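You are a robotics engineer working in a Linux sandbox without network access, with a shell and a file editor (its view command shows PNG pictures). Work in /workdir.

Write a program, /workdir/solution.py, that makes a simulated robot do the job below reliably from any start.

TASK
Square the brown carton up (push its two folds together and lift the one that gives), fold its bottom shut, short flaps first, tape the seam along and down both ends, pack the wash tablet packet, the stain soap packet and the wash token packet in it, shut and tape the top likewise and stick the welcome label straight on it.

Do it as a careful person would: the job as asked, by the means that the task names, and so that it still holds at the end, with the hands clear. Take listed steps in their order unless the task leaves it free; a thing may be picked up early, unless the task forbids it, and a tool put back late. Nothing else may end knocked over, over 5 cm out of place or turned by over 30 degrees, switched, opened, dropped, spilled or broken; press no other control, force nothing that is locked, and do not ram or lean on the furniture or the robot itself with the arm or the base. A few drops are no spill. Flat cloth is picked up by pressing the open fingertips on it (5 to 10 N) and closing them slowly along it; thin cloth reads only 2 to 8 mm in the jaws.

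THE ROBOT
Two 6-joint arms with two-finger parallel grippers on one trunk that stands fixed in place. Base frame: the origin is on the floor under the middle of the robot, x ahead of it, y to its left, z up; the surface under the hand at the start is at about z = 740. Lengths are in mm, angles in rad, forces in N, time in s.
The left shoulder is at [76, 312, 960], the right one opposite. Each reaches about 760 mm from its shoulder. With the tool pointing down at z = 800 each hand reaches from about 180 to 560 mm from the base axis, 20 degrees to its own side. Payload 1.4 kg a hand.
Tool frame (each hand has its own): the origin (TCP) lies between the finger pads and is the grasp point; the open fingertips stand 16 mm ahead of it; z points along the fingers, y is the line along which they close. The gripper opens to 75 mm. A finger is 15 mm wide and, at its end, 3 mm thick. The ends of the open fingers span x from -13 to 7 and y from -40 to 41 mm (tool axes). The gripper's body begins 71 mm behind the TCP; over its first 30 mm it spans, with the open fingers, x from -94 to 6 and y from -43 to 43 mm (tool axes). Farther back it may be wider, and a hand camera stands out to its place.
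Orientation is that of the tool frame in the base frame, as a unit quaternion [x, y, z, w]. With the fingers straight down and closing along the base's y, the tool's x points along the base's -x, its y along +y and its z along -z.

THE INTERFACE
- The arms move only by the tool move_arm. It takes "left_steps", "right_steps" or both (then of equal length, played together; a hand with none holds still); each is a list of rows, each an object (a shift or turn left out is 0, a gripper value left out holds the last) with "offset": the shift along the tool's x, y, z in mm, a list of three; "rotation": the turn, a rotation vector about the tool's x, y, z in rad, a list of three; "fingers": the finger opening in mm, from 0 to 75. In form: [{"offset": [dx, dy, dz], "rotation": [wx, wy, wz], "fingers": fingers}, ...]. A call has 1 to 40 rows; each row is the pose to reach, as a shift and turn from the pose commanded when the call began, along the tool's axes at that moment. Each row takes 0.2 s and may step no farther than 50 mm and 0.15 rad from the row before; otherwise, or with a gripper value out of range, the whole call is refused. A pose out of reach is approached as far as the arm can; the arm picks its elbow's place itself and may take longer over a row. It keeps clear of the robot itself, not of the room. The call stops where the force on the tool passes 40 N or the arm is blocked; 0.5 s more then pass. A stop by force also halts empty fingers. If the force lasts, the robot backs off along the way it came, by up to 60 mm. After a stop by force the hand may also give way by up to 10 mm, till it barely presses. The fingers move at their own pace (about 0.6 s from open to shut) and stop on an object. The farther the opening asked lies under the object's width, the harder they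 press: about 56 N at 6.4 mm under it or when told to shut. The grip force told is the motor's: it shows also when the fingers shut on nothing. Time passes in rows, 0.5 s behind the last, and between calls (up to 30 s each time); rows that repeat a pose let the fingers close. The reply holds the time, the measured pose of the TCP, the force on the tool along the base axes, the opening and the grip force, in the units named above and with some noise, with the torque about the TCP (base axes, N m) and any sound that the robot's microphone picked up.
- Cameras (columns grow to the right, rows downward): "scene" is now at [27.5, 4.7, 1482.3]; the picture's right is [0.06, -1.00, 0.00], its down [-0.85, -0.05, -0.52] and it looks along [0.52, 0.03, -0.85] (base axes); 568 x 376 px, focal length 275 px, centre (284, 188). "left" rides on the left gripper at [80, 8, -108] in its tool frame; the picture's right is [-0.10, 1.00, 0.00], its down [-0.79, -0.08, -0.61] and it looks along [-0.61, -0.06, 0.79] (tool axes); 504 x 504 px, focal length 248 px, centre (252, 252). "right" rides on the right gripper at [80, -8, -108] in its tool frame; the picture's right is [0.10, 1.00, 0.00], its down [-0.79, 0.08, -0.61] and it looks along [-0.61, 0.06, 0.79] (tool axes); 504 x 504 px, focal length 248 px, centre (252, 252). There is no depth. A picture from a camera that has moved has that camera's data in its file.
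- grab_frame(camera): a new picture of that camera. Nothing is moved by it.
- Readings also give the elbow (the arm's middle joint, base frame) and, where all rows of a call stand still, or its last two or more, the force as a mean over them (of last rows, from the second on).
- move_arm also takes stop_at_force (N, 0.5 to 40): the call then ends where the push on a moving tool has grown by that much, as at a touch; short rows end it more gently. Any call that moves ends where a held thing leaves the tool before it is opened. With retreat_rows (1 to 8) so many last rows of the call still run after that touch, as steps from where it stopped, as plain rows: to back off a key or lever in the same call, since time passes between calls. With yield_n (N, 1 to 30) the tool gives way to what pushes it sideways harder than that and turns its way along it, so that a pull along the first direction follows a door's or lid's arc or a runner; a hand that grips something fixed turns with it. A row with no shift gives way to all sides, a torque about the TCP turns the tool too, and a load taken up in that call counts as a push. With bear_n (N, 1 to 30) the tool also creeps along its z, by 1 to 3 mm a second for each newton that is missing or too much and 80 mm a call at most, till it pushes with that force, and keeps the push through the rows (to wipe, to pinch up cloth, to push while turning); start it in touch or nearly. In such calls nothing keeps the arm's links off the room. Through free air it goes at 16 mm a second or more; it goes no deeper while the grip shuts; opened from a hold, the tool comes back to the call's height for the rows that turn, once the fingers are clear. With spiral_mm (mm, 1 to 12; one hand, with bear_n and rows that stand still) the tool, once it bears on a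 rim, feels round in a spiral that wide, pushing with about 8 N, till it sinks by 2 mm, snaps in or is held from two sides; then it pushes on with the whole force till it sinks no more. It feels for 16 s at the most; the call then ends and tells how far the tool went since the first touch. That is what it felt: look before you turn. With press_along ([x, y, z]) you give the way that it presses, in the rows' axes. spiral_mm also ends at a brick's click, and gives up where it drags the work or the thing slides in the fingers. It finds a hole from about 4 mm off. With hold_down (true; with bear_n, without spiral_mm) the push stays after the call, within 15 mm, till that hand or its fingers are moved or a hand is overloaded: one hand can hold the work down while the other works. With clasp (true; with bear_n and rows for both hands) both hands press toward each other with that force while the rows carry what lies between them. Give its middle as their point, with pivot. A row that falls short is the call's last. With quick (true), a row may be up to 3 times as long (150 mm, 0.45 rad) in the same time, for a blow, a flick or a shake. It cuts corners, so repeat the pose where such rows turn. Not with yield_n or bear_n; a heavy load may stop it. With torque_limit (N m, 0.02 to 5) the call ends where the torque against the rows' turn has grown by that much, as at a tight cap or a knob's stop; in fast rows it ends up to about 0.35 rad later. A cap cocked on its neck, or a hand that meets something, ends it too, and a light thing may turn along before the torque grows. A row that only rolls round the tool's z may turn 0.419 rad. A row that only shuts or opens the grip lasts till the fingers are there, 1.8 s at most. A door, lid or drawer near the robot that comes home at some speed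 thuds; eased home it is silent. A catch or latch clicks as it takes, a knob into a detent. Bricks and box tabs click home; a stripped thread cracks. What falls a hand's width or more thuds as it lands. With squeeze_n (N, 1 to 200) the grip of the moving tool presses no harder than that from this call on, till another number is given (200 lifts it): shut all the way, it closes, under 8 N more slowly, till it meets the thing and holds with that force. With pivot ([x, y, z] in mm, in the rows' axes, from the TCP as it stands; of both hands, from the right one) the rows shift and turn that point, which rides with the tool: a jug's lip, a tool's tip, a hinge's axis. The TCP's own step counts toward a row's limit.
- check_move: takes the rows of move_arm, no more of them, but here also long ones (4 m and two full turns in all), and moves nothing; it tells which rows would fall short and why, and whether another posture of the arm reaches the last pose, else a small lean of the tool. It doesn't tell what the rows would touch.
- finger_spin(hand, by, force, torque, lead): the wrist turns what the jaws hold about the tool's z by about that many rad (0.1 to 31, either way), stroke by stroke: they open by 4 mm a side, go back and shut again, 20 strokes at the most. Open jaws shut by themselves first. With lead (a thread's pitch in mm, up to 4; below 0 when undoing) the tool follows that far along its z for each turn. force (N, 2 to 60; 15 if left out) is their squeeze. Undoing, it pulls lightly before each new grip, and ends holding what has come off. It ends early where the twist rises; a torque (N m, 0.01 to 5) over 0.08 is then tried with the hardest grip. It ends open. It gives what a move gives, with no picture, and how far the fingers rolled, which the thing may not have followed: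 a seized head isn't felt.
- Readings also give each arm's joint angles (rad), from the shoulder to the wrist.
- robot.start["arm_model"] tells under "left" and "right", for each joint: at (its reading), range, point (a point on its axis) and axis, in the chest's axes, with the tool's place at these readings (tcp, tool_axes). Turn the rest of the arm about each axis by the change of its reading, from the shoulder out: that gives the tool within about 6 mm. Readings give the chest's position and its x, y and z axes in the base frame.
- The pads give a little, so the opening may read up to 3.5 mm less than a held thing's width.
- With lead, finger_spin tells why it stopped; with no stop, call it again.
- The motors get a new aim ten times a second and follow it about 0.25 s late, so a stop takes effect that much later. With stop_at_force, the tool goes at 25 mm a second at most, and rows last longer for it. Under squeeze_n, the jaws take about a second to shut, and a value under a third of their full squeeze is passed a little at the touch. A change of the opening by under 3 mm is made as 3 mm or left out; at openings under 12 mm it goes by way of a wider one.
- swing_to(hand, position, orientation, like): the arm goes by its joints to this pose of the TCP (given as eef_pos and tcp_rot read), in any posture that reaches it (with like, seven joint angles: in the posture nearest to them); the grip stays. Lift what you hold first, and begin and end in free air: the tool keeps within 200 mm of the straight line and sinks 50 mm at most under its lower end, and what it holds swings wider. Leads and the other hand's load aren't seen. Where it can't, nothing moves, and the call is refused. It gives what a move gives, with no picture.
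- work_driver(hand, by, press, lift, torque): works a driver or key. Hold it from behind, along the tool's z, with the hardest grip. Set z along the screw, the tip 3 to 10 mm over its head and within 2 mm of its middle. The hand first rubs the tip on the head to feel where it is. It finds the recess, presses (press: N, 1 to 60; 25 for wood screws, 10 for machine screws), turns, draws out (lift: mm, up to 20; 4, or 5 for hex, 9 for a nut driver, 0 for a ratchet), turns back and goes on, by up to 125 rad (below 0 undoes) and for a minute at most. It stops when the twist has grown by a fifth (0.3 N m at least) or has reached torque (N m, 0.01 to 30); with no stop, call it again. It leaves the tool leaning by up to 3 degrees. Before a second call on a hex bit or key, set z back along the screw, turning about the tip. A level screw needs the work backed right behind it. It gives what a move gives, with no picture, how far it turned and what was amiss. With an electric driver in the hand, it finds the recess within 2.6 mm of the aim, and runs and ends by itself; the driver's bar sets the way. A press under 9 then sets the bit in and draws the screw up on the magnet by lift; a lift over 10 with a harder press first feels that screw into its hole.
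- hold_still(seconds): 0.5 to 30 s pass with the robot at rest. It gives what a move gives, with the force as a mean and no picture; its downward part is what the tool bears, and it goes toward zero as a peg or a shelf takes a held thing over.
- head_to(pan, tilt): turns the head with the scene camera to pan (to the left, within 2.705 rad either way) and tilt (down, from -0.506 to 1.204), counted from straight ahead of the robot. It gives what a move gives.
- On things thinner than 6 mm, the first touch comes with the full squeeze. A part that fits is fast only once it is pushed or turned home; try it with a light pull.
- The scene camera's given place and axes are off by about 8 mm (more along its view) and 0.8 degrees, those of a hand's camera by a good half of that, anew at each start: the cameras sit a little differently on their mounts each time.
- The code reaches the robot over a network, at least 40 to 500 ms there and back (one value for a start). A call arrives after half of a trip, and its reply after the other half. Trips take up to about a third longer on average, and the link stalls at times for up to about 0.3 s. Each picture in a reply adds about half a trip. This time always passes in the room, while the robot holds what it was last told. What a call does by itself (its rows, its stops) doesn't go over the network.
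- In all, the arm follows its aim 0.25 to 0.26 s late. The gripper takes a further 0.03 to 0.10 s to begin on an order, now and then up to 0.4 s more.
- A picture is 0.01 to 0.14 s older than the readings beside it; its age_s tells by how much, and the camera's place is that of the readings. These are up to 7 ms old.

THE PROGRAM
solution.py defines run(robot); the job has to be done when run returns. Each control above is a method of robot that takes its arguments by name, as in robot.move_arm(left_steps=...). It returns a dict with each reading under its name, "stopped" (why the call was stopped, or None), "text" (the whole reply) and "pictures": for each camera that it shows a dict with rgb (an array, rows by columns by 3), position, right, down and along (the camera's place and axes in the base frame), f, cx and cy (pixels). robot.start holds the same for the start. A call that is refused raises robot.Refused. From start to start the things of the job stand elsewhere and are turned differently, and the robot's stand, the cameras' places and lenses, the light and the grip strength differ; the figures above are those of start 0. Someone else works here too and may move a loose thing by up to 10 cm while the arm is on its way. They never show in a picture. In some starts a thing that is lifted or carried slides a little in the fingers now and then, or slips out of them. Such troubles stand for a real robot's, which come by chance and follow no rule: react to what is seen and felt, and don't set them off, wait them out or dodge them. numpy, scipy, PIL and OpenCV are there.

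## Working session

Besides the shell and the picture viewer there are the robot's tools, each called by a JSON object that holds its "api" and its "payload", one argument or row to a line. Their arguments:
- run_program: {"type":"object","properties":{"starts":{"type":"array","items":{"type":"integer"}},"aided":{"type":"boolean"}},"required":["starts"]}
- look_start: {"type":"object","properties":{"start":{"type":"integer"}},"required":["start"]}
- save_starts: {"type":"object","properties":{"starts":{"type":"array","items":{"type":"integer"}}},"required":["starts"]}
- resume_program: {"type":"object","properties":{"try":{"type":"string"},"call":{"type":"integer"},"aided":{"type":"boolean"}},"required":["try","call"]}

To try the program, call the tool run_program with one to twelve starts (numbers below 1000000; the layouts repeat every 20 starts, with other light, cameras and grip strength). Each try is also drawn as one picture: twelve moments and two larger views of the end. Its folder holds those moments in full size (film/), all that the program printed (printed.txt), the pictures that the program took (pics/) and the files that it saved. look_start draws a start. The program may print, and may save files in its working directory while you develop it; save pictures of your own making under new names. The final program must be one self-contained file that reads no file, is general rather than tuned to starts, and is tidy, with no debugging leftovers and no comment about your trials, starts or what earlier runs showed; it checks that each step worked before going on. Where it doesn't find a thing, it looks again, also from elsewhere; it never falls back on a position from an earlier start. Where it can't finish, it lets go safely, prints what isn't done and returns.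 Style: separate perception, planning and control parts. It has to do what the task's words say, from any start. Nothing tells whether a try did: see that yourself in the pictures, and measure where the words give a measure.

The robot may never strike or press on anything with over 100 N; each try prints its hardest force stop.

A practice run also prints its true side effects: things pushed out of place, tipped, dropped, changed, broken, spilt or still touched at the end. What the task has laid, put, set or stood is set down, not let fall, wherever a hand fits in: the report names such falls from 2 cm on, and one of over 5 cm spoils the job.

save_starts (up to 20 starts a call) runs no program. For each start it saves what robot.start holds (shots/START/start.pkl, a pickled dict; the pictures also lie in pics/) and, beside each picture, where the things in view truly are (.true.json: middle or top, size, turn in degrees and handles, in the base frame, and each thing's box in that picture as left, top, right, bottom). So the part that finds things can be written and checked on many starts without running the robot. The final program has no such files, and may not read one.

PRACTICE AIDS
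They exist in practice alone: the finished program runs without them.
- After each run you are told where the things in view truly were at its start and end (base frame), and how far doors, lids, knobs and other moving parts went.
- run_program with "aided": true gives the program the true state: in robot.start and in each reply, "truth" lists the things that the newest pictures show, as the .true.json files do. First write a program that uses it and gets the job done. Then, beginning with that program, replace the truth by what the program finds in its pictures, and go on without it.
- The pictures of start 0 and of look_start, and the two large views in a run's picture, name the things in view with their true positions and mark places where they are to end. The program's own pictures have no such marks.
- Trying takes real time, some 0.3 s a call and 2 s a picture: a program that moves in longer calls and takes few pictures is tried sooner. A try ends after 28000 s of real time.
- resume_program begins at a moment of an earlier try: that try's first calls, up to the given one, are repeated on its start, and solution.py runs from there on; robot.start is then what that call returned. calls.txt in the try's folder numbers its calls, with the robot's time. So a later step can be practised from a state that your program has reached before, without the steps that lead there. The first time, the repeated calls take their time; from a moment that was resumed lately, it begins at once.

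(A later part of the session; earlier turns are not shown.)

View /tmp/a.png

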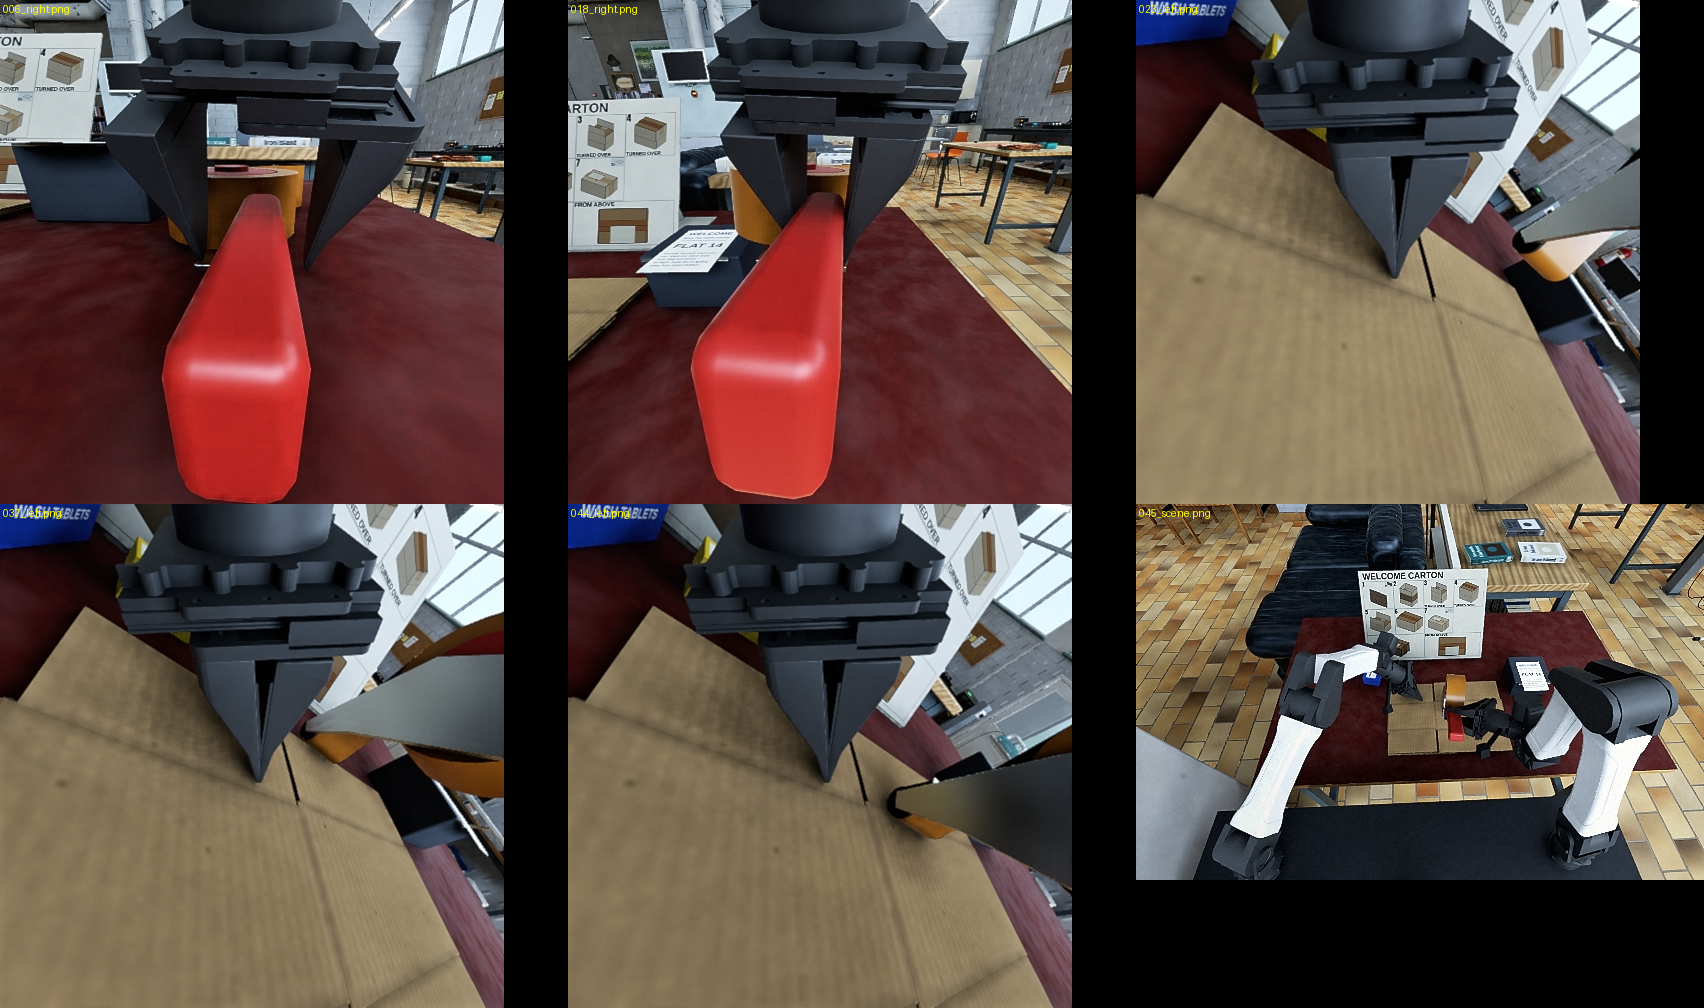

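```bash
cd /workdir; ls; ls dev runs; cat dev/lib0.py; cat dev/lib1.py; cat dev/e3.py
```

```text
dev
pics
runs
shots
solution.py
start0
dev:
e1.py
e2.py
e3.py
fitk.py
kin0.py
last.sh
lib0.py
lib1.py
mont.py
t.py

runs:
002_start1
003_start3
004_start3
005_start5
006_start2
007_start2
008_start2
009_start14
010_start14
011_start14
012_start15
013_start15
import numpy as np, cv2, time, pickle
from scipy.spatial.transform import Rotation as Rot
np.set_printoptions(precision=3,suppress=True,linewidth=200)

def rv(v): return Rot.from_rotvec(np.asarray(v,float)).as_matrix()
def Rz(a): return rv([0,0,a])
def Ry(a): return rv([0,a,0])
def Rx(a): return rv([a,0,0])
def logR(R): return Rot.from_matrix(R).as_rotvec()
def unit(v):
    v=np.asarray(v,float); return v/np.linalg.norm(v)
DOWN=np.diag([-1.,1.,-1.])
SIDE={'left':1,'right':-1}
QLO=np.array([-2.583,-1.536,0.035,-1.536,0.035,-2.059]); QHI=np.array([3.019,2.059,3.054,1.536,3.107,2.059])
L1=264.; L2=np.hypot(245,60); A2=np.arctan2(60,245)
def fk(h,q,pts=False):
    s=SIDE[h]
    R=Rz(-s*q[0]); p0=np.array([60,300*s,960.]); p1=p0+R@[20,0,0]
    R=R@Ry(q[1]); p2=p1+R@[0,0,L1]
    R=R@Ry(q[2]-np.pi/2); p3=p2+R@[245,0,60]
    R=R@Ry(q[3]-np.pi/2); p4=p3+R@[0,0,-74]
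    R=R@Rx(s*(q[4]-np.pi/2))@Rz(s*q[5]); p=p4+R@[-44,0,-166.3]
    R=R@DOWN
    return (p,R,[p1,p2,p3,p4]) if pts else (p,R)
def ik(h,p,R):
    s=SIDE[h]
    w=p-R@[44,0,166.3]-np.array([60,300*s,960.])
    az=np.arctan2(w[1],w[0]); Rl=Rz(-az)@R@DOWN
    z=Rl[:,2]
    b=np.arcsin(np.clip(-z[1],-1,1)); pitch=np.arctan2(z[0],z[2])
    M=Rx(-b)@Ry(-pitch)@Rl; roll=np.arctan2(M[1,0],M[0,0])
    r=np.hypot(w[0],w[1])-20+74*np.sin(pitch); hh=w[2]+74*np.cos(pitch)
    d=np.hypot(r,hh); c=(d*d-L1*L1-L2*L2)/(2*L1*L2)
    if abs(c)>1: return None
    e=np.arccos(c); q1=np.arctan2(r,hh)-np.arctan2(L2*np.sin(e),L1+L2*np.cos(e)); q2=e+A2
    return np.array([-s*az,q1,q2,pitch+np.pi-q1-q2,s*b+np.pi/2,s*roll])
def margin(q):
    return -9 if q is None else float(min((q-QLO).min(),(QHI-q).min()))
def frame(z,x):
    z=unit(z); x=np.asarray(x,float); x=unit(x-z*(x@z)); return np.c_[x,np.cross(z,x),z]
def j6(r,h): return np.delete(np.array(r[h+'_joint angles']),2)
class Bot:
    def __init__(s,robot):
        s.robot=robot; s.r=robot.start; s.cmd={h:s.pose(h) for h in SIDE}; s.verbose=True
    def pose(s,h): return np.array(s.r[h+'_eef_pos'],float),Rot.from_quat(s.r[h+'_tcp_rot']).as_matrix()
    def swing(s,h,p,R):
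        p=np.array(p,float); q=ik(h,p,R); print('swing',h,p,q)
        s.r=s.robot.swing_to(hand=h,position=list(p),orientation=list(Rot.from_matrix(R).as_quat()))
        s.cmd[h]=(p,R); s.show(h)
    def show(s,h):
        p,R=s.pose(h); print('  t',s.r['time'],h[0],np.round(p).astype(int),'err',np.round(p-s.cmd[h][0]).astype(int),'F',np.round(s.r[h+'_ft_force']).astype(int),'w',s.r[h+'_width'],s.r['stopped'] or '')
    def go(s,goals,speed=30,turn=0.1,**kw):
        n=1
        for h,(p,R,f) in goals.items():
            p0,R0=s.cmd[h]; n=max(n,int(np.ceil(np.linalg.norm(np.array(p)-p0)/speed)),int(np.ceil(np.linalg.norm(logR(R0.T@R))/turn)))
        n=min(n,40); a={}
        for h,(p,R,f) in goals.items():
            p0,R0=s.cmd[h]; d=R0.T@(np.array(p)-p0); w=logR(R0.T@R)
            a[h+'_steps']=[dict(offset=list(d*k/n),rotation=list(w*k/n),**({} if f is None else {'fingers':f})) for k in range(1,n+1)]
        s.r=s.robot.move_arm(**a,**kw)
        for h,(p,R,f) in goals.items():
            s.cmd[h]=(np.array(p,float),R) if not s.r['stopped'] else s.pose(h); s.show(h)
    def pic(s,c):
        return s.robot.grab_frame(camera=c)['pictures'][c]
CAMP={'left':np.array([80,8,-108.]),'right':np.array([80,-8,-108.])}
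def look_pose(eye,target,up):
    """tool pose that puts the camera at eye, looking at target; fingers toward 'up'"""
    al=unit(np.array(target,float)-eye); dn=np.array(up,float); dn=unit(dn-al*(dn@al))
    x=-0.61*al-0.79*dn; z=0.79*al-0.61*dn
    R=frame(z,x); return np.array(eye,float)-R@[80,0,-108],R
_LOG=[]
def print(*a):
    if not _LOG: _LOG.append(open('log.txt','w') if __name__!='__main__' else __import__('sys').stdout)
    _LOG[0].write(' '.join(str(x) for x in a)+'\n'); _LOG[0].flush()
np.set_printoptions(precision=1)

def T(b):
    return {t['name'].replace('brown carton ','').replace('brown ',''):t for t in b.r.get('truth',[])}
def tr(b,pic='scene'):
    if pic:
        r=b.robot.grab_frame(camera=pic); b.r=dict(b.r,truth=r['truth'])
    t=T(b); s=''
    if 'carton' in t: c=t['carton']; s+=f"carton {c['centre']} yaw {c['yaw']} tilt {c['tilt']} z {c['foot_top_z']} "
    A={''.join(w[0] for w in n.split()).upper():v['now'] for n,v in sorted(t.items()) if 'now' in v}
    W=A.get('LW',A.get('RW',180-A.get('BW',999)))
    s+=f'W={W:.1f} '+' '.join(f'{k}={v:.0f}' for k,v in A.items() if k[-1]=='F' and abs(v)>0.7)
    print('  TRUTH',s); return t
def path(b,P,**kw):
    """P: hand -> list of (p,R,f), one a row"""
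    n=max(len(v) for v in P.values())
    for i in range(0,n,40):
        a={}
        for h,rows in P.items():
            rows=(rows+[rows[-1]]*n)[i:min(i+40,n)]; p0,R0=b.cmd[h]
            for p,R,f in rows:
                q=ik(h,p,R)
                if margin(q)<0: print('  !! limit',h,p,q)
            a[h+'_steps']=[dict(offset=list(R0.T@(p-p0)),rotation=list(logR(R0.T@R)),**({} if f is None else {'fingers':f})) for p,R,f in rows]
            b.cmd[h]=(np.array(rows[-1][0],float),rows[-1][1])
        b.r=b.robot.move_arm(**a,**kw)
        for h in P: b.show(h)
        if 'sound' in b.r['text'] or 'heard' in b.r['text']: print([l for l in b.r['text'].split('\n') if 'sound' in l or 'heard' in l])
REC=[]
_show=Bot.show
def show(s,h):
    _show(s,h); REC.append((h,s.cmd[h],{k:v for k,v in s.r.items() if k not in('pictures','arm_model')})); pickle.dump(REC,open('rec.pkl','wb'))
Bot.show=show
def jac(h,q):
    p,R=fk(h,q); J=np.zeros((6,6))
    for i in range(6):
        d=q.copy(); d[i]+=1e-5; p2,R2=fk(h,d); J[:3,i]=(p2-p)/1e-5/1000; J[3:,i]=logR(R2@R.T)/1e-5
    return J
KQ=np.array([80,80,80,10,10,10.])
def loaded(h,p,R,F,at=(0,0,16),M=(0,0,0)):
    """command that brings the tool to p,R while it exerts F at the tool point 'at'"""
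    q=ik(h,p,R); F=np.array(F,float); W=np.r_[F,np.cross(R@np.array(at)/1000,F)+M]
    return fk(h,q+jac(h,q).T@W/KQ)
def W(b):
    t=T(b)
    for n,k in(('left wall',0),('right wall',0),('back wall',1)):
        if n in t: return round(180-t[n]['now'] if k else t[n]['now'],1)
def cframe(b):
    c=T(b)['carton']; a=np.radians(c['yaw']); return np.array([*c['centre'][:2],740.]),Rz(a)[:,0],Rz(a)[:,1]
ez=np.array([0,0,1.])
def tip(b,h):
    p,R=b.pose(h); return p+16*R[:,2]
ROL=np.array([135,-48,0.]); GRIP=np.array([-47,-18,-8.]); BETA=np.radians(30)
TG=frame([np.sin(BETA),0,-np.cos(BETA)],[-1,0,0])   # tool axes in gun axes
def gunpose(roller,phi,psi):
    d=np.array([np.cos(psi),np.sin(psi),0]); x=-d*np.cos(phi)-ez*np.sin(phi); y=-d*np.sin(phi)+ez*np.cos(phi)
    G=np.c_[x,y,np.cross(x,y)]; return np.array(roller)+G@(GRIP-ROL),G@TG
def aim(eye,target,up,off=0.35):
    eye=np.array(eye,float); al=unit(np.array(target,float)-eye); dn=np.array(up,float); dn=unit(dn-al*(dn@al))
    return look_pose(eye,eye+al*np.cos(off)+dn*np.sin(off),dn)
psi=np.radians(172); d=np.array([np.cos(psi),np.sin(psi),0]); S=np.array([555,-130,765.]); PH=np.radians(40)
PL=(np.array([500,-20,752.]),frame([0.0,-0.7,-0.7],[-1,0,0]))
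def G(b):
    t=T(b); print('RES',{k:(v['centre'],v.get('yaw'),v.get('tilt'),v.get('size')) for k,v in t.items() if 'tape' in k or k=='carton'})
def run(robot):
    b=Bot(robot); b.go({'right':(np.array([330,-480,930.]),DOWN,60)}); t=tr(b,'right'); g=t['red tape gun']; print(g)
    Rg=Rz(np.radians(g['yaw'])); p=np.array(g['centre'])+Rg@GRIP; R=Rg@TG
    b.go({'right':(p+ez*80,R,60)}); b.go({'right':(p,R,60)},speed=15); b.pic('right')
    b.go({'right':(p,R,0)}); b.go({'right':(p,R,0)}); print(b.r['right_finger_force'])
    for z in [10,20,40,70,110,150]:
        b.go({'right':(p+ez*z,R,0)},speed=8); G(b); print(b.r['right_torque'],b.r['right_finger_force'],np.degrees(logR(b.pose('right')[1]@R.T)))
    b.r=robot.hold_still(seconds=5); tr(b,'right'); G(b); print(b.r['right_mean force'])
    b.go({'right':(*gunpose(S+ez*100,PH,psi),0)}); 
    b.swing('left',PL[0]+ez*100,PL[1]); b.go({'left':(PL[0],PL[1],0)}); tr(b,'left'); G(b); b.pic('right'); b.pic('scene')
    for z in [30,10,0,-10,-25]:
        b.go({'right':(*gunpose(S+ez*z,PH,psi),0)},speed=10); tr(b,'right'); G(b)
    b.pic('left')
    for s in [20,50,90]:
        b.go({'right':(*gunpose(S+d*s-ez*25,PH,psi),0)},speed=10); b.pic('left'); G(b)
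    tr(b)
if __name__=='__main__':
    np.set_printoptions(precision=2)
    for s in [0,110]:
      for ph in [40,70,100]: print(s,ph,ik('right',*gunpose(S+d*s,np.radians(ph),psi)))
    print(ik('left',*PL))
```

```bash
cd /workdir; cat dev/e2.py; cat dev/last.sh; cat dev/mont.py; cat shots/3/pics/*scene*.true.json | head -150
```

```text
def run(robot):
    b=Bot(robot); t=tr(b); o,ex,ey=cframe(b)
    RLf=lambda tl:frame(-ez*np.cos(np.radians(tl))+ex*np.sin(np.radians(tl)),-ey)
    RRf=lambda tl:frame(-ez*np.cos(np.radians(tl))-ex*np.sin(np.radians(tl)),-ey)
    RL=RLf(40); RR=RRf(40)
    tipL=lambda x,z:o+ex*x+ez*z-RL[:,2]*16
    tipR=lambda x,z:o+ex*x+ez*z-RR[:,2]*16
    b.go({'left':(tipL(-125,130),RL,0),'right':(tipR(275,130),RR,0)})
    b.go({'left':(tipL(-125,20),RL,0),'right':(tipR(275,20),RR,0)})
    b.go({'left':(tipL(-125,-5),RL,0),'right':(tipR(275,-5),RR,0)})
    zl=tip(b,'left')[2]-740; zr=tip(b,'right')[2]-740; hr=7.5
    b.go({'left':(tipL(-122,zl-1),RL,0),'right':(tipR(275,zr+hr),RR,0)})
    b.go({'left':(tipL(-110,zl-1),RL,0),'right':(tipR(258,zr+hr),RR,0)})
    for F,z in [(6,0),(8,10),(12,12),(16,12)]:
        b.go({'left':(*loaded('left',tipL(-112,zl-1),RL,ex*F),0),'right':(*loaded('right',tipR(262,zr+hr+z),RR,-ex*F),0)},speed=15)
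    def arc(an,F):
        a=np.radians(an); d=ex*np.cos(a/2.5)+ez*np.sin(a/2.5)
        b.go({'left':(*loaded('left',tipL(-112,zl-1),RL,ex*F-ez*1),0),'right':(*loaded('right',tipR(110+152*np.cos(a)+3*np.sin(a),zr+3+148*np.sin(a)),RR,-d*F),0)},speed=8)
        print('RES',an,F,'W',W(b),'F',b.r['right_ft_force'],b.r['left_ft_force'],T(b)['carton']['centre'],T(b)['carton']['tilt'])
    for an,F in [(15,9),(25,6),(35,5),(45,4),(60,4),(75,4),(90,4),(75,0),(60,0),(45,0),(30,0)]: arc(an,F)
    robot.hold_still(seconds=5); tr(b); print('RES',W(b))
    RL=RLf(55)
    for an,F in [(45,2),(60,2),(75,4),(90,4),(100,4),(110,4),(120,4),(130,4)]: arc(an,F)
    tr(b); b.pic('left'); b.pic('right')
    for an,F in [(120,0),(105,0),(90,0),(75,0),(60,0),(45,0)]: arc(an,F)
    robot.hold_still(seconds=5); tr(b); print('RES',W(b))
#!/bin/bash
# last.sh "left:-1 scene:-2 ..." [cols] [scale]: montage of pictures of the latest run
R=$(ls -d /workdir/runs/* | tail -1); F=""
for s in $1; do c=${s%%:*}; i=${s##*:}; F="$F $(python3 -c "import glob;f=sorted(glob.glob('$R/pics/*_$c.png'),key=lambda s:int(s.split('/')[-1].split('_')[0]));print(f[$i])")"; done
python3 /workdir/dev/mont.py /tmp/a.png ${2:-3} ${3:-1} $F
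import sys
from PIL import Image, ImageDraw
# usage: mont.py out cols scale files...   (hand pictures are turned upright by 180 deg)
out,cols,sc=sys.argv[1],int(sys.argv[2]),float(sys.argv[3]); fs=sys.argv[4:]
ims=[]
for f in fs:
    im=Image.open(f).convert('RGB')
    if im.size[0]==im.size[1]: im=im.rotate(180)
    im=im.resize((int(im.size[0]*sc),int(im.size[1]*sc)),Image.LANCZOS); ImageDraw.Draw(im).text((3,3),f.split('/')[-1],fill=(255,255,0)); ims.append(im)
w=max(i.size[0] for i in ims);h=max(i.size[1] for i in ims)
W=Image.new('RGB',(w*cols,h*((len(ims)+cols-1)//cols)))
for k,i in enumerate(ims): W.paste(i,((k%cols)*w,(k//cols)*h))
W.save(out)
{"time_s": 0.0, "things": [{"name": "brown carton", "centre": [343.0, 122.0, 742.0], "size": [220.0, 101.0, 4.0], "yaw": -92.0, "tilt": 0, "foot_top_z": [740.0, 743.0]}, {"name": "wash tablet packet", "centre": [589.0, 393.0, 758.0], "size": [88.0, 54.0, 36.0], "yaw": 78.0, "tilt": 0, "foot_top_z": [740.0, 776.0], "box": [193, 102, 226, 128]}, {"name": "brown carton inside", "top": [298.0, 124.0, 818.0], "size": [208.0, 138.0], "yaw": -92.0}, {"name": "stain soap packet", "centre": [597.0, 152.0, 755.0], "size": [84.0, 50.0, 30.0], "yaw": -116.0, "tilt": 0, "foot_top_z": [740.0, 770.0], "box": [265, 111, 294, 137]}, {"name": "wash token packet", "centre": [431.0, 313.0, 755.0], "size": [62.0, 34.0, 30.0], "yaw": -158.0, "tilt": 0, "foot_top_z": [740.0, 770.0], "box": [211, 146, 225, 169]}, {"name": "welcome label", "centre": [426.0, -238.0, 815.0], "size": [76.0, 114.0, 0.0], "yaw": -89.0, "tilt": 0, "foot_top_z": [814.0, 816.0], "box": [392, 160, 422, 201]}, {"name": "red tape gun", "centre": [397.0, -412.0, 769.0], "size": [307.0, 125.0, 58.0], "yaw": -12.0, "tilt": 0, "foot_top_z": [740.0, 798.0], "handles": [[302.0, -410.0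, 769.0]], "box": [439, 167, 487, 263]}, {"name": "label feeder", "centre": [452.0, -238.0, 777.0], "size": [120.0, 118.0, 75.0], "yaw": -89.0, "tilt": 0, "foot_top_z": [740.0, 815.0], "box": [376, 151, 429, 202]}, {"name": "brown carton right wall", "centre": [337.0, -63.0, 744.0], "moves": "turns", "axis": [-1.0, 0.03, 0.0], "pivot": [339.0, 12.0, 743.0], "now": 2.0, "shut_open": [90.0, 0.0]}, {"name": "brown carton right bottom flap", "centre": [252.0, -60.0, 744.0], "handles": [[223.0, -35.0, 744.0]], "moves": "turns", "axis": [0.03, 1.0, -0.03], "pivot": [290.0, -61.0, 744.0], "now": -0.0, "shut_open": [90.0, 0.0]}, {"name": "brown carton right top flap", "centre": [422.0, -65.0, 744.0], "handles": [[452.0, -66.0, 744.0]], "moves": "turns", "axis": [-0.03, -1.0, 0.03], "pivot": [384.0, -64.0, 744.0], "now": -0.0, "shut_open": [90.0, 0.0]}, {"name": "brown carton back wall", "centre": [338.0, -28.0, 751.0], "moves": "turns", "axis": [-1.0, 0.03, 0.0], "pivot": [335.0, -138.0, 749.0], "now": 178.0, "shut_open": [90.0, 0.0], "box": [281, 181, 363, 230]}, {"name": "brown carton back bottom flap", "centre": [249.0, -25.0, 751.0], "handles": [[218.0, -60.0, 751.0]], "moves": "turns", "axis": [-0.03, -1.0, 0.0], "pivot": [287.0, -26.0, 751.0], "now": 0.0, "shut_open": [90.0, 0.0], "box": [276, 213, 358, 256]}, {"name": "brown carton back top flap", "centre": [427.0, -30.0, 751.0], "handles": [[457.0, -31.0, 751.0]], "moves": "turns", "axis": [0.03, 1.0, 0.0], "pivot": [389.0, -29.0, 751.0], "now": 0.0, "shut_open": [90.0, 0.0], "box": [290, 160, 365, 196]}]}
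```

```bash
cd /workdir; ls runs/*/pics | head -150; cat runs/013_start15/log.txt | tail -50
```

```text
runs/002_start1/pics:
000_left.json
000_left.png
000_right.json
000_right.png
000_scene.json
000_scene.png

runs/003_start3/pics:
000_left.json
000_left.png
000_right.json
000_right.png
000_scene.json
000_scene.png
003_right.json
003_right.png
005_right.json
005_right.png
007_right.json
007_right.png
010_right.json
010_right.png
012_right.json
012_right.png
014_right.json
014_right.png
016_left.json
016_left.png
019_left.json
019_left.png
021_left.json
021_left.png
024_scene.json
024_scene.png

runs/004_start3/pics:
000_left.json
000_left.png
000_right.json
000_right.png
000_scene.json
000_scene.png
004_right.json
004_right.png
006_right.json
006_right.png
009_right.json
009_right.png
012_left.json
012_left.png
014_left.json
014_left.png

runs/005_start5/pics:
000_left.json
000_left.png
000_right.json
000_right.png
000_scene.json
000_scene.png
001_scene.json
001_scene.png
014_scene.json
014_scene.png
015_left.json
015_left.png
016_right.json
016_right.png
024_left.json
024_left.png
025_right.json
025_right.png
027_scene.json
027_scene.png
029_scene.json
029_scene.png
031_scene.json
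031_scene.png
033_scene.json
033_scene.png
035_scene.json
035_scene.png
037_scene.json
037_scene.png
039_scene.json
039_scene.png
041_scene.json
041_scene.png
043_scene.json
043_scene.png
044_left.json
044_left.png
045_right.json
045_right.png
048_scene.json
048_scene.png
050_scene.json
050_scene.png

runs/006_start2/pics:
000_left.json
000_left.png
000_right.json
000_right.png
000_scene.json
000_scene.png
001_scene.json
001_scene.png
010_scene.json
010_scene.png
012_scene.json
012_scene.png
014_scene.json
014_scene.png
016_scene.json
016_scene.png
017_left.json
017_left.png
018_right.json
018_right.png
020_scene.json
020_scene.png
022_scene.json
022_scene.png
024_scene.json
024_scene.png
026_scene.json
026_scene.png
028_scene.json
028_scene.png
030_scene.json
030_scene.png
032_scene.json
032_scene.png
034_scene.json
034_scene.png
036_scene.json
036_scene.png
037_left.json
037_left.png
038_right.json
038_right.png
041_scene.json
041_scene.png
043_scene.json
043_scene.png

runs/007_start2/pics:
000_left.json
53.1
  t 9.9 r [ 407 -556  765] err [ 0 -2 -6] F [ 2 -2 -5] w 21.8 
RES {'carton': ([445.0, -30.0, 742.0], -90.0, 0, [220.0, 101.0, 4.0]), 'red tape gun': ([453.0, -537.0, 770.0], -4.0, 2, [307.0, 125.0, 58.0])}
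[-0.18, -0.14, -0.02] 52.9 [-0.3 -0.   0.1]
  t 10.9 r [ 401 -552  770] err [ -6   2 -11] F [ 2 -1 -5] w 21.8 
RES {'carton': ([445.0, -30.0, 742.0], -90.0, 0, [220.0, 101.0, 4.0]), 'red tape gun': ([447.0, -533.0, 774.0], -4.0, 3, [307.0, 125.0, 58.0])}
[-0.13, 0.06, -0.05] 53.1 [ 0.5  1.4 -0.1]
  t 12.1 r [ 389 -544  781] err [-17  11 -20] F [ 1  0 -6] w 21.8 
RES {'carton': ([445.0, -30.0, 742.0], -90.0, 0, [220.0, 101.0, 4.0]), 'red tape gun': ([435.0, -525.0, 783.0], -4.0, 6, [307.0, 125.0, 58.0])}
[-0.05, 0.24, 0.02] 52.7 [ 2.1  4.2 -0.2]
  t 13.5 r [ 389 -545  812] err [-17  10 -20] F [ 1  0 -6] w 21.8 
RES {'carton': ([445.0, -30.0, 742.0], -90.0, 0, [220.0, 101.0, 4.0]), 'red tape gun': ([435.0, -527.0, 813.0], -4.0, 6, [307.0, 125.0, 58.0])}
[-0.06, 0.27, 0.01] 53.2 [ 1.8  4.4 -0.3]
  t 15.1 r [ 390 -547  851] err [-16   8 -20] F [ 2 -1 -5] w 21.8 
RES {'carton': ([445.0, -30.0, 742.0], -90.0, 0, [220.0, 101.0, 4.0]), 'red tape gun': ([437.0, -529.0, 852.0], -4.0, 6, [307.0, 125.0, 58.0])}
[-0.12, 0.22, -0.02] 52.5 [ 1.8  4.5 -0.5]
  t 16.7 r [ 392 -548  890] err [-15   7 -21] F [-1  2 -5] w 21.8 
RES {'carton': ([445.0, -30.0, 742.0], -90.0, 0, [220.0, 101.0, 4.0]), 'red tape gun': ([438.0, -530.0, 892.0], -4.0, 6, [307.0, 125.0, 58.0])}
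[-0.06, 0.28, -0.04] 52.7 [ 1.8  4.6 -0.5]
  TRUTH carton [445.0, -30.0, 742.0] yaw -90.0 tilt 0 z [740.0, 743.0] W=2.0 
RES {'carton': ([445.0, -30.0, 742.0], -90.0, 0, [220.0, 101.0, 4.0]), 'red tape gun': ([438.0, -530.0, 892.0], -4.0, 6, [307.0, 125.0, 58.0])}
[0.08, 0.12, -4.74]
  t 26.7 r [ 432 -109  980] err [ -5  -3 -25] F [ 1 -1 -3] w 21.8 
swing left [500. -20. 852.] [0.4 1.1 0.9 0.8 0.9 0.5]
  t 28.1 l [498 -19 848] err [-2  1 -4] F [-6  2  0] w 74.9 
  t 29.4 l [502 -23 769] err [ 2 -3 17] F [-3  2  3] w 0.0 
  TRUTH W=2.0 
RES {'red tape gun': ([474.0, -128.0, 956.0], -12.0, 88, [307.0, 125.0, 58.0])}
  t 31.9 r [ 435 -108  922] err [ -2  -3 -13] F [1 0 0] w 21.8 
  TRUTH W=2.0 
RES {'red tape gun': ([478.0, -128.0, 901.0], -11.0, 89, [307.0, 125.0, 58.0])}
  t 33.1 r [ 439 -107  914] err [ 2 -2 -1] F [-1  0  0] w 21.8 
  TRUTH W=2.0 
RES {'red tape gun': ([483.0, -126.0, 897.0], -10.0, 90, [307.0, 125.0, 58.0])}
  t 34.0 r [ 441 -106  911] err [ 4 -1  6] F [-1  0  1] w 21.8 
  TRUTH W=2.0 
RES {'red tape gun': ([486.0, -125.0, 895.0], -9.0, 90, [307.0, 125.0, 58.0])}
  t 35.0 r [ 440 -105  905] err [ 3  0 10] F [-1 -1  2] w 21.8 
  TRUTH W=2.0 
RES {'red tape gun': ([487.0, -124.0, 891.0], -8.0, 90, [307.0, 125.0, 58.0])}
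  t 36.1 r [ 444 -106  898] err [ 7  0 18] F [-1 -1  3] w 21.8 
  TRUTH W=2.0 
RES {'red tape gun': ([490.0, -122.0, 887.0], -7.0, 91, [307.0, 125.0, 58.0])}
  t 37.5 r [ 426 -103  897] err [ 8  0 17] F [2 0 0] w 21.8 
RES {'red tape gun': ([473.0, -122.0, 886.0], -8.0, 91, [307.0, 125.0, 58.0])}
  t 39.0 r [397 -99 896] err [10  0 16] F [ 2  0 -2] w 21.8 
RES {'red tape gun': ([444.0, -117.0, 885.0], -8.0, 91, [307.0, 125.0, 58.0])}
  t 41.0 r [358 -93 896] err [10  0 16] F [1 0 1] w 21.8 
RES {'red tape gun': ([406.0, -111.0, 885.0], -7.0, 91, [307.0, 125.0, 58.0])}
  TRUTH W=2.0 
```

View /workdir/runs/013_start15/film.png

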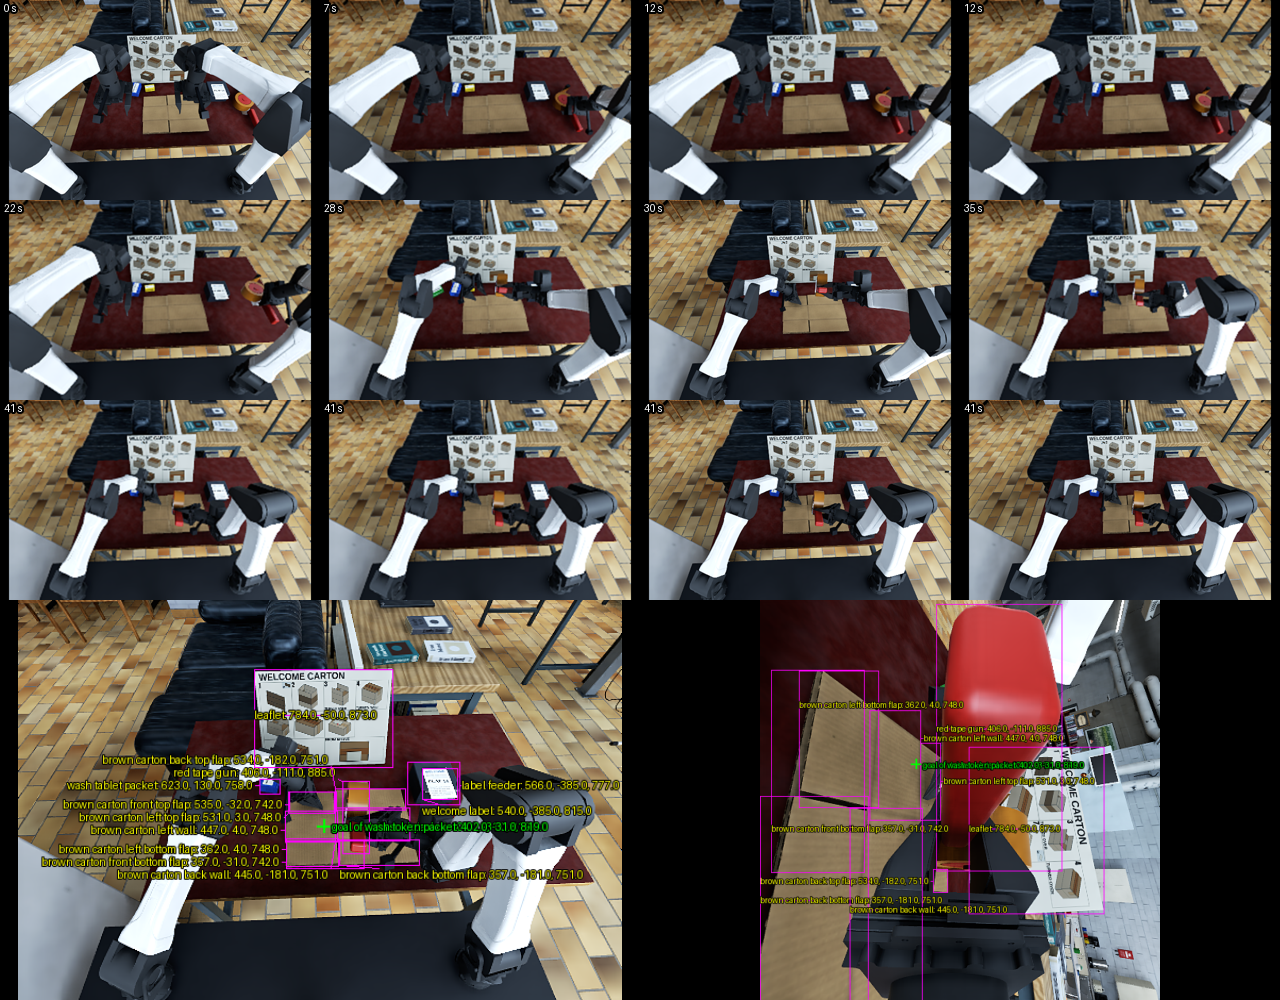

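```bash
cd /workdir; python3 dev/mont.py /tmp/a.png 3 1 runs/004_start3/pics/00[469]_right.png runs/003_start3/pics/0{03,05,07}_right.png; ls runs/013_start15/pics; python3 dev/mont.py /tmp/b.png 3 1 $(ls runs/013_start15/pics/*_left.png | tail -5) runs/013_start15/pics/003_right.png
```

```text
000_left.json
000_left.png
000_right.json
000_right.png
000_scene.json
000_scene.png
002_right.json
002_right.png
006_right.json
006_right.png
018_right.json
018_right.png
023_left.json
023_left.png
024_right.json
024_right.png
025_scene.json
025_scene.png
027_right.json
027_right.png
029_right.json
029_right.png
031_right.json
031_right.png
034_right.json
034_right.png
036_right.json
036_right.png
037_left.json
037_left.png
039_left.json
039_left.png
041_left.json
041_left.png
044_left.json
044_left.png
045_scene.json
045_scene.pngTraceback (most recent call last):
  File "/workdir/dev/mont.py", line 7, in <module>
    im=Image.open(f).convert('RGB')
       ~~~~~~~~~~^^^
    fp = builtins.open(filename, "rb")
FileNotFoundError: [Errno 2] No such file or directory: 'runs/013_start15/pics/003_right.png'
```

View /tmp/a.png

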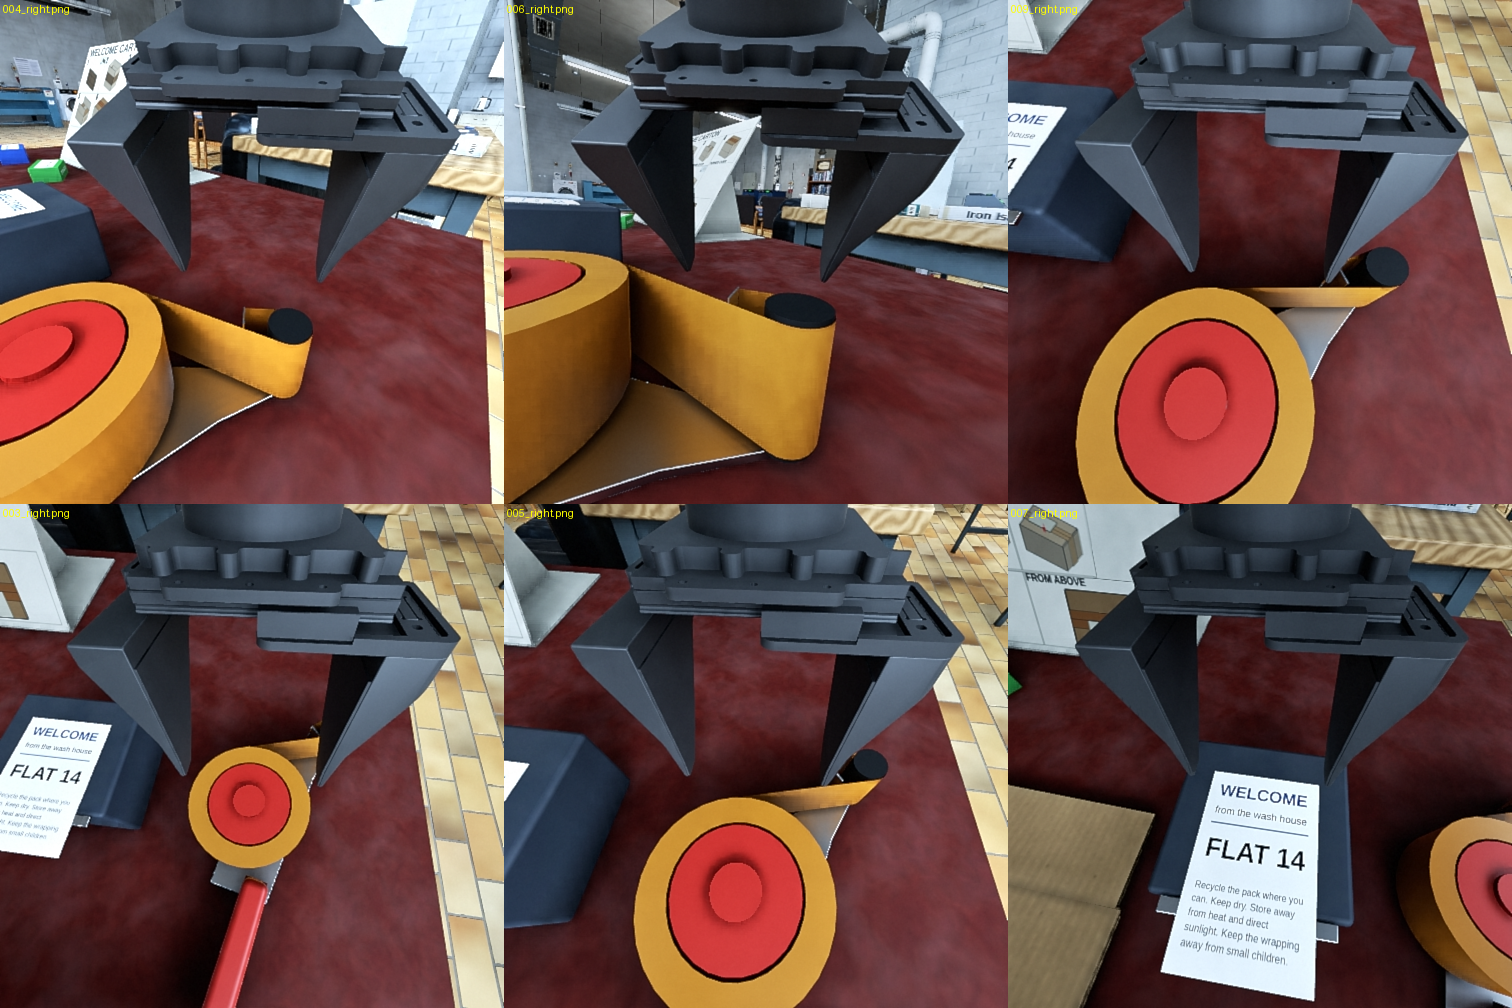

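```bash
cd /workdir; python3 dev/mont.py /tmp/b.png 3 1 $(ls runs/013_start15/pics/*_left.png | tail -5) runs/013_start15/pics/036_right.png
```

```text
(no output)
```

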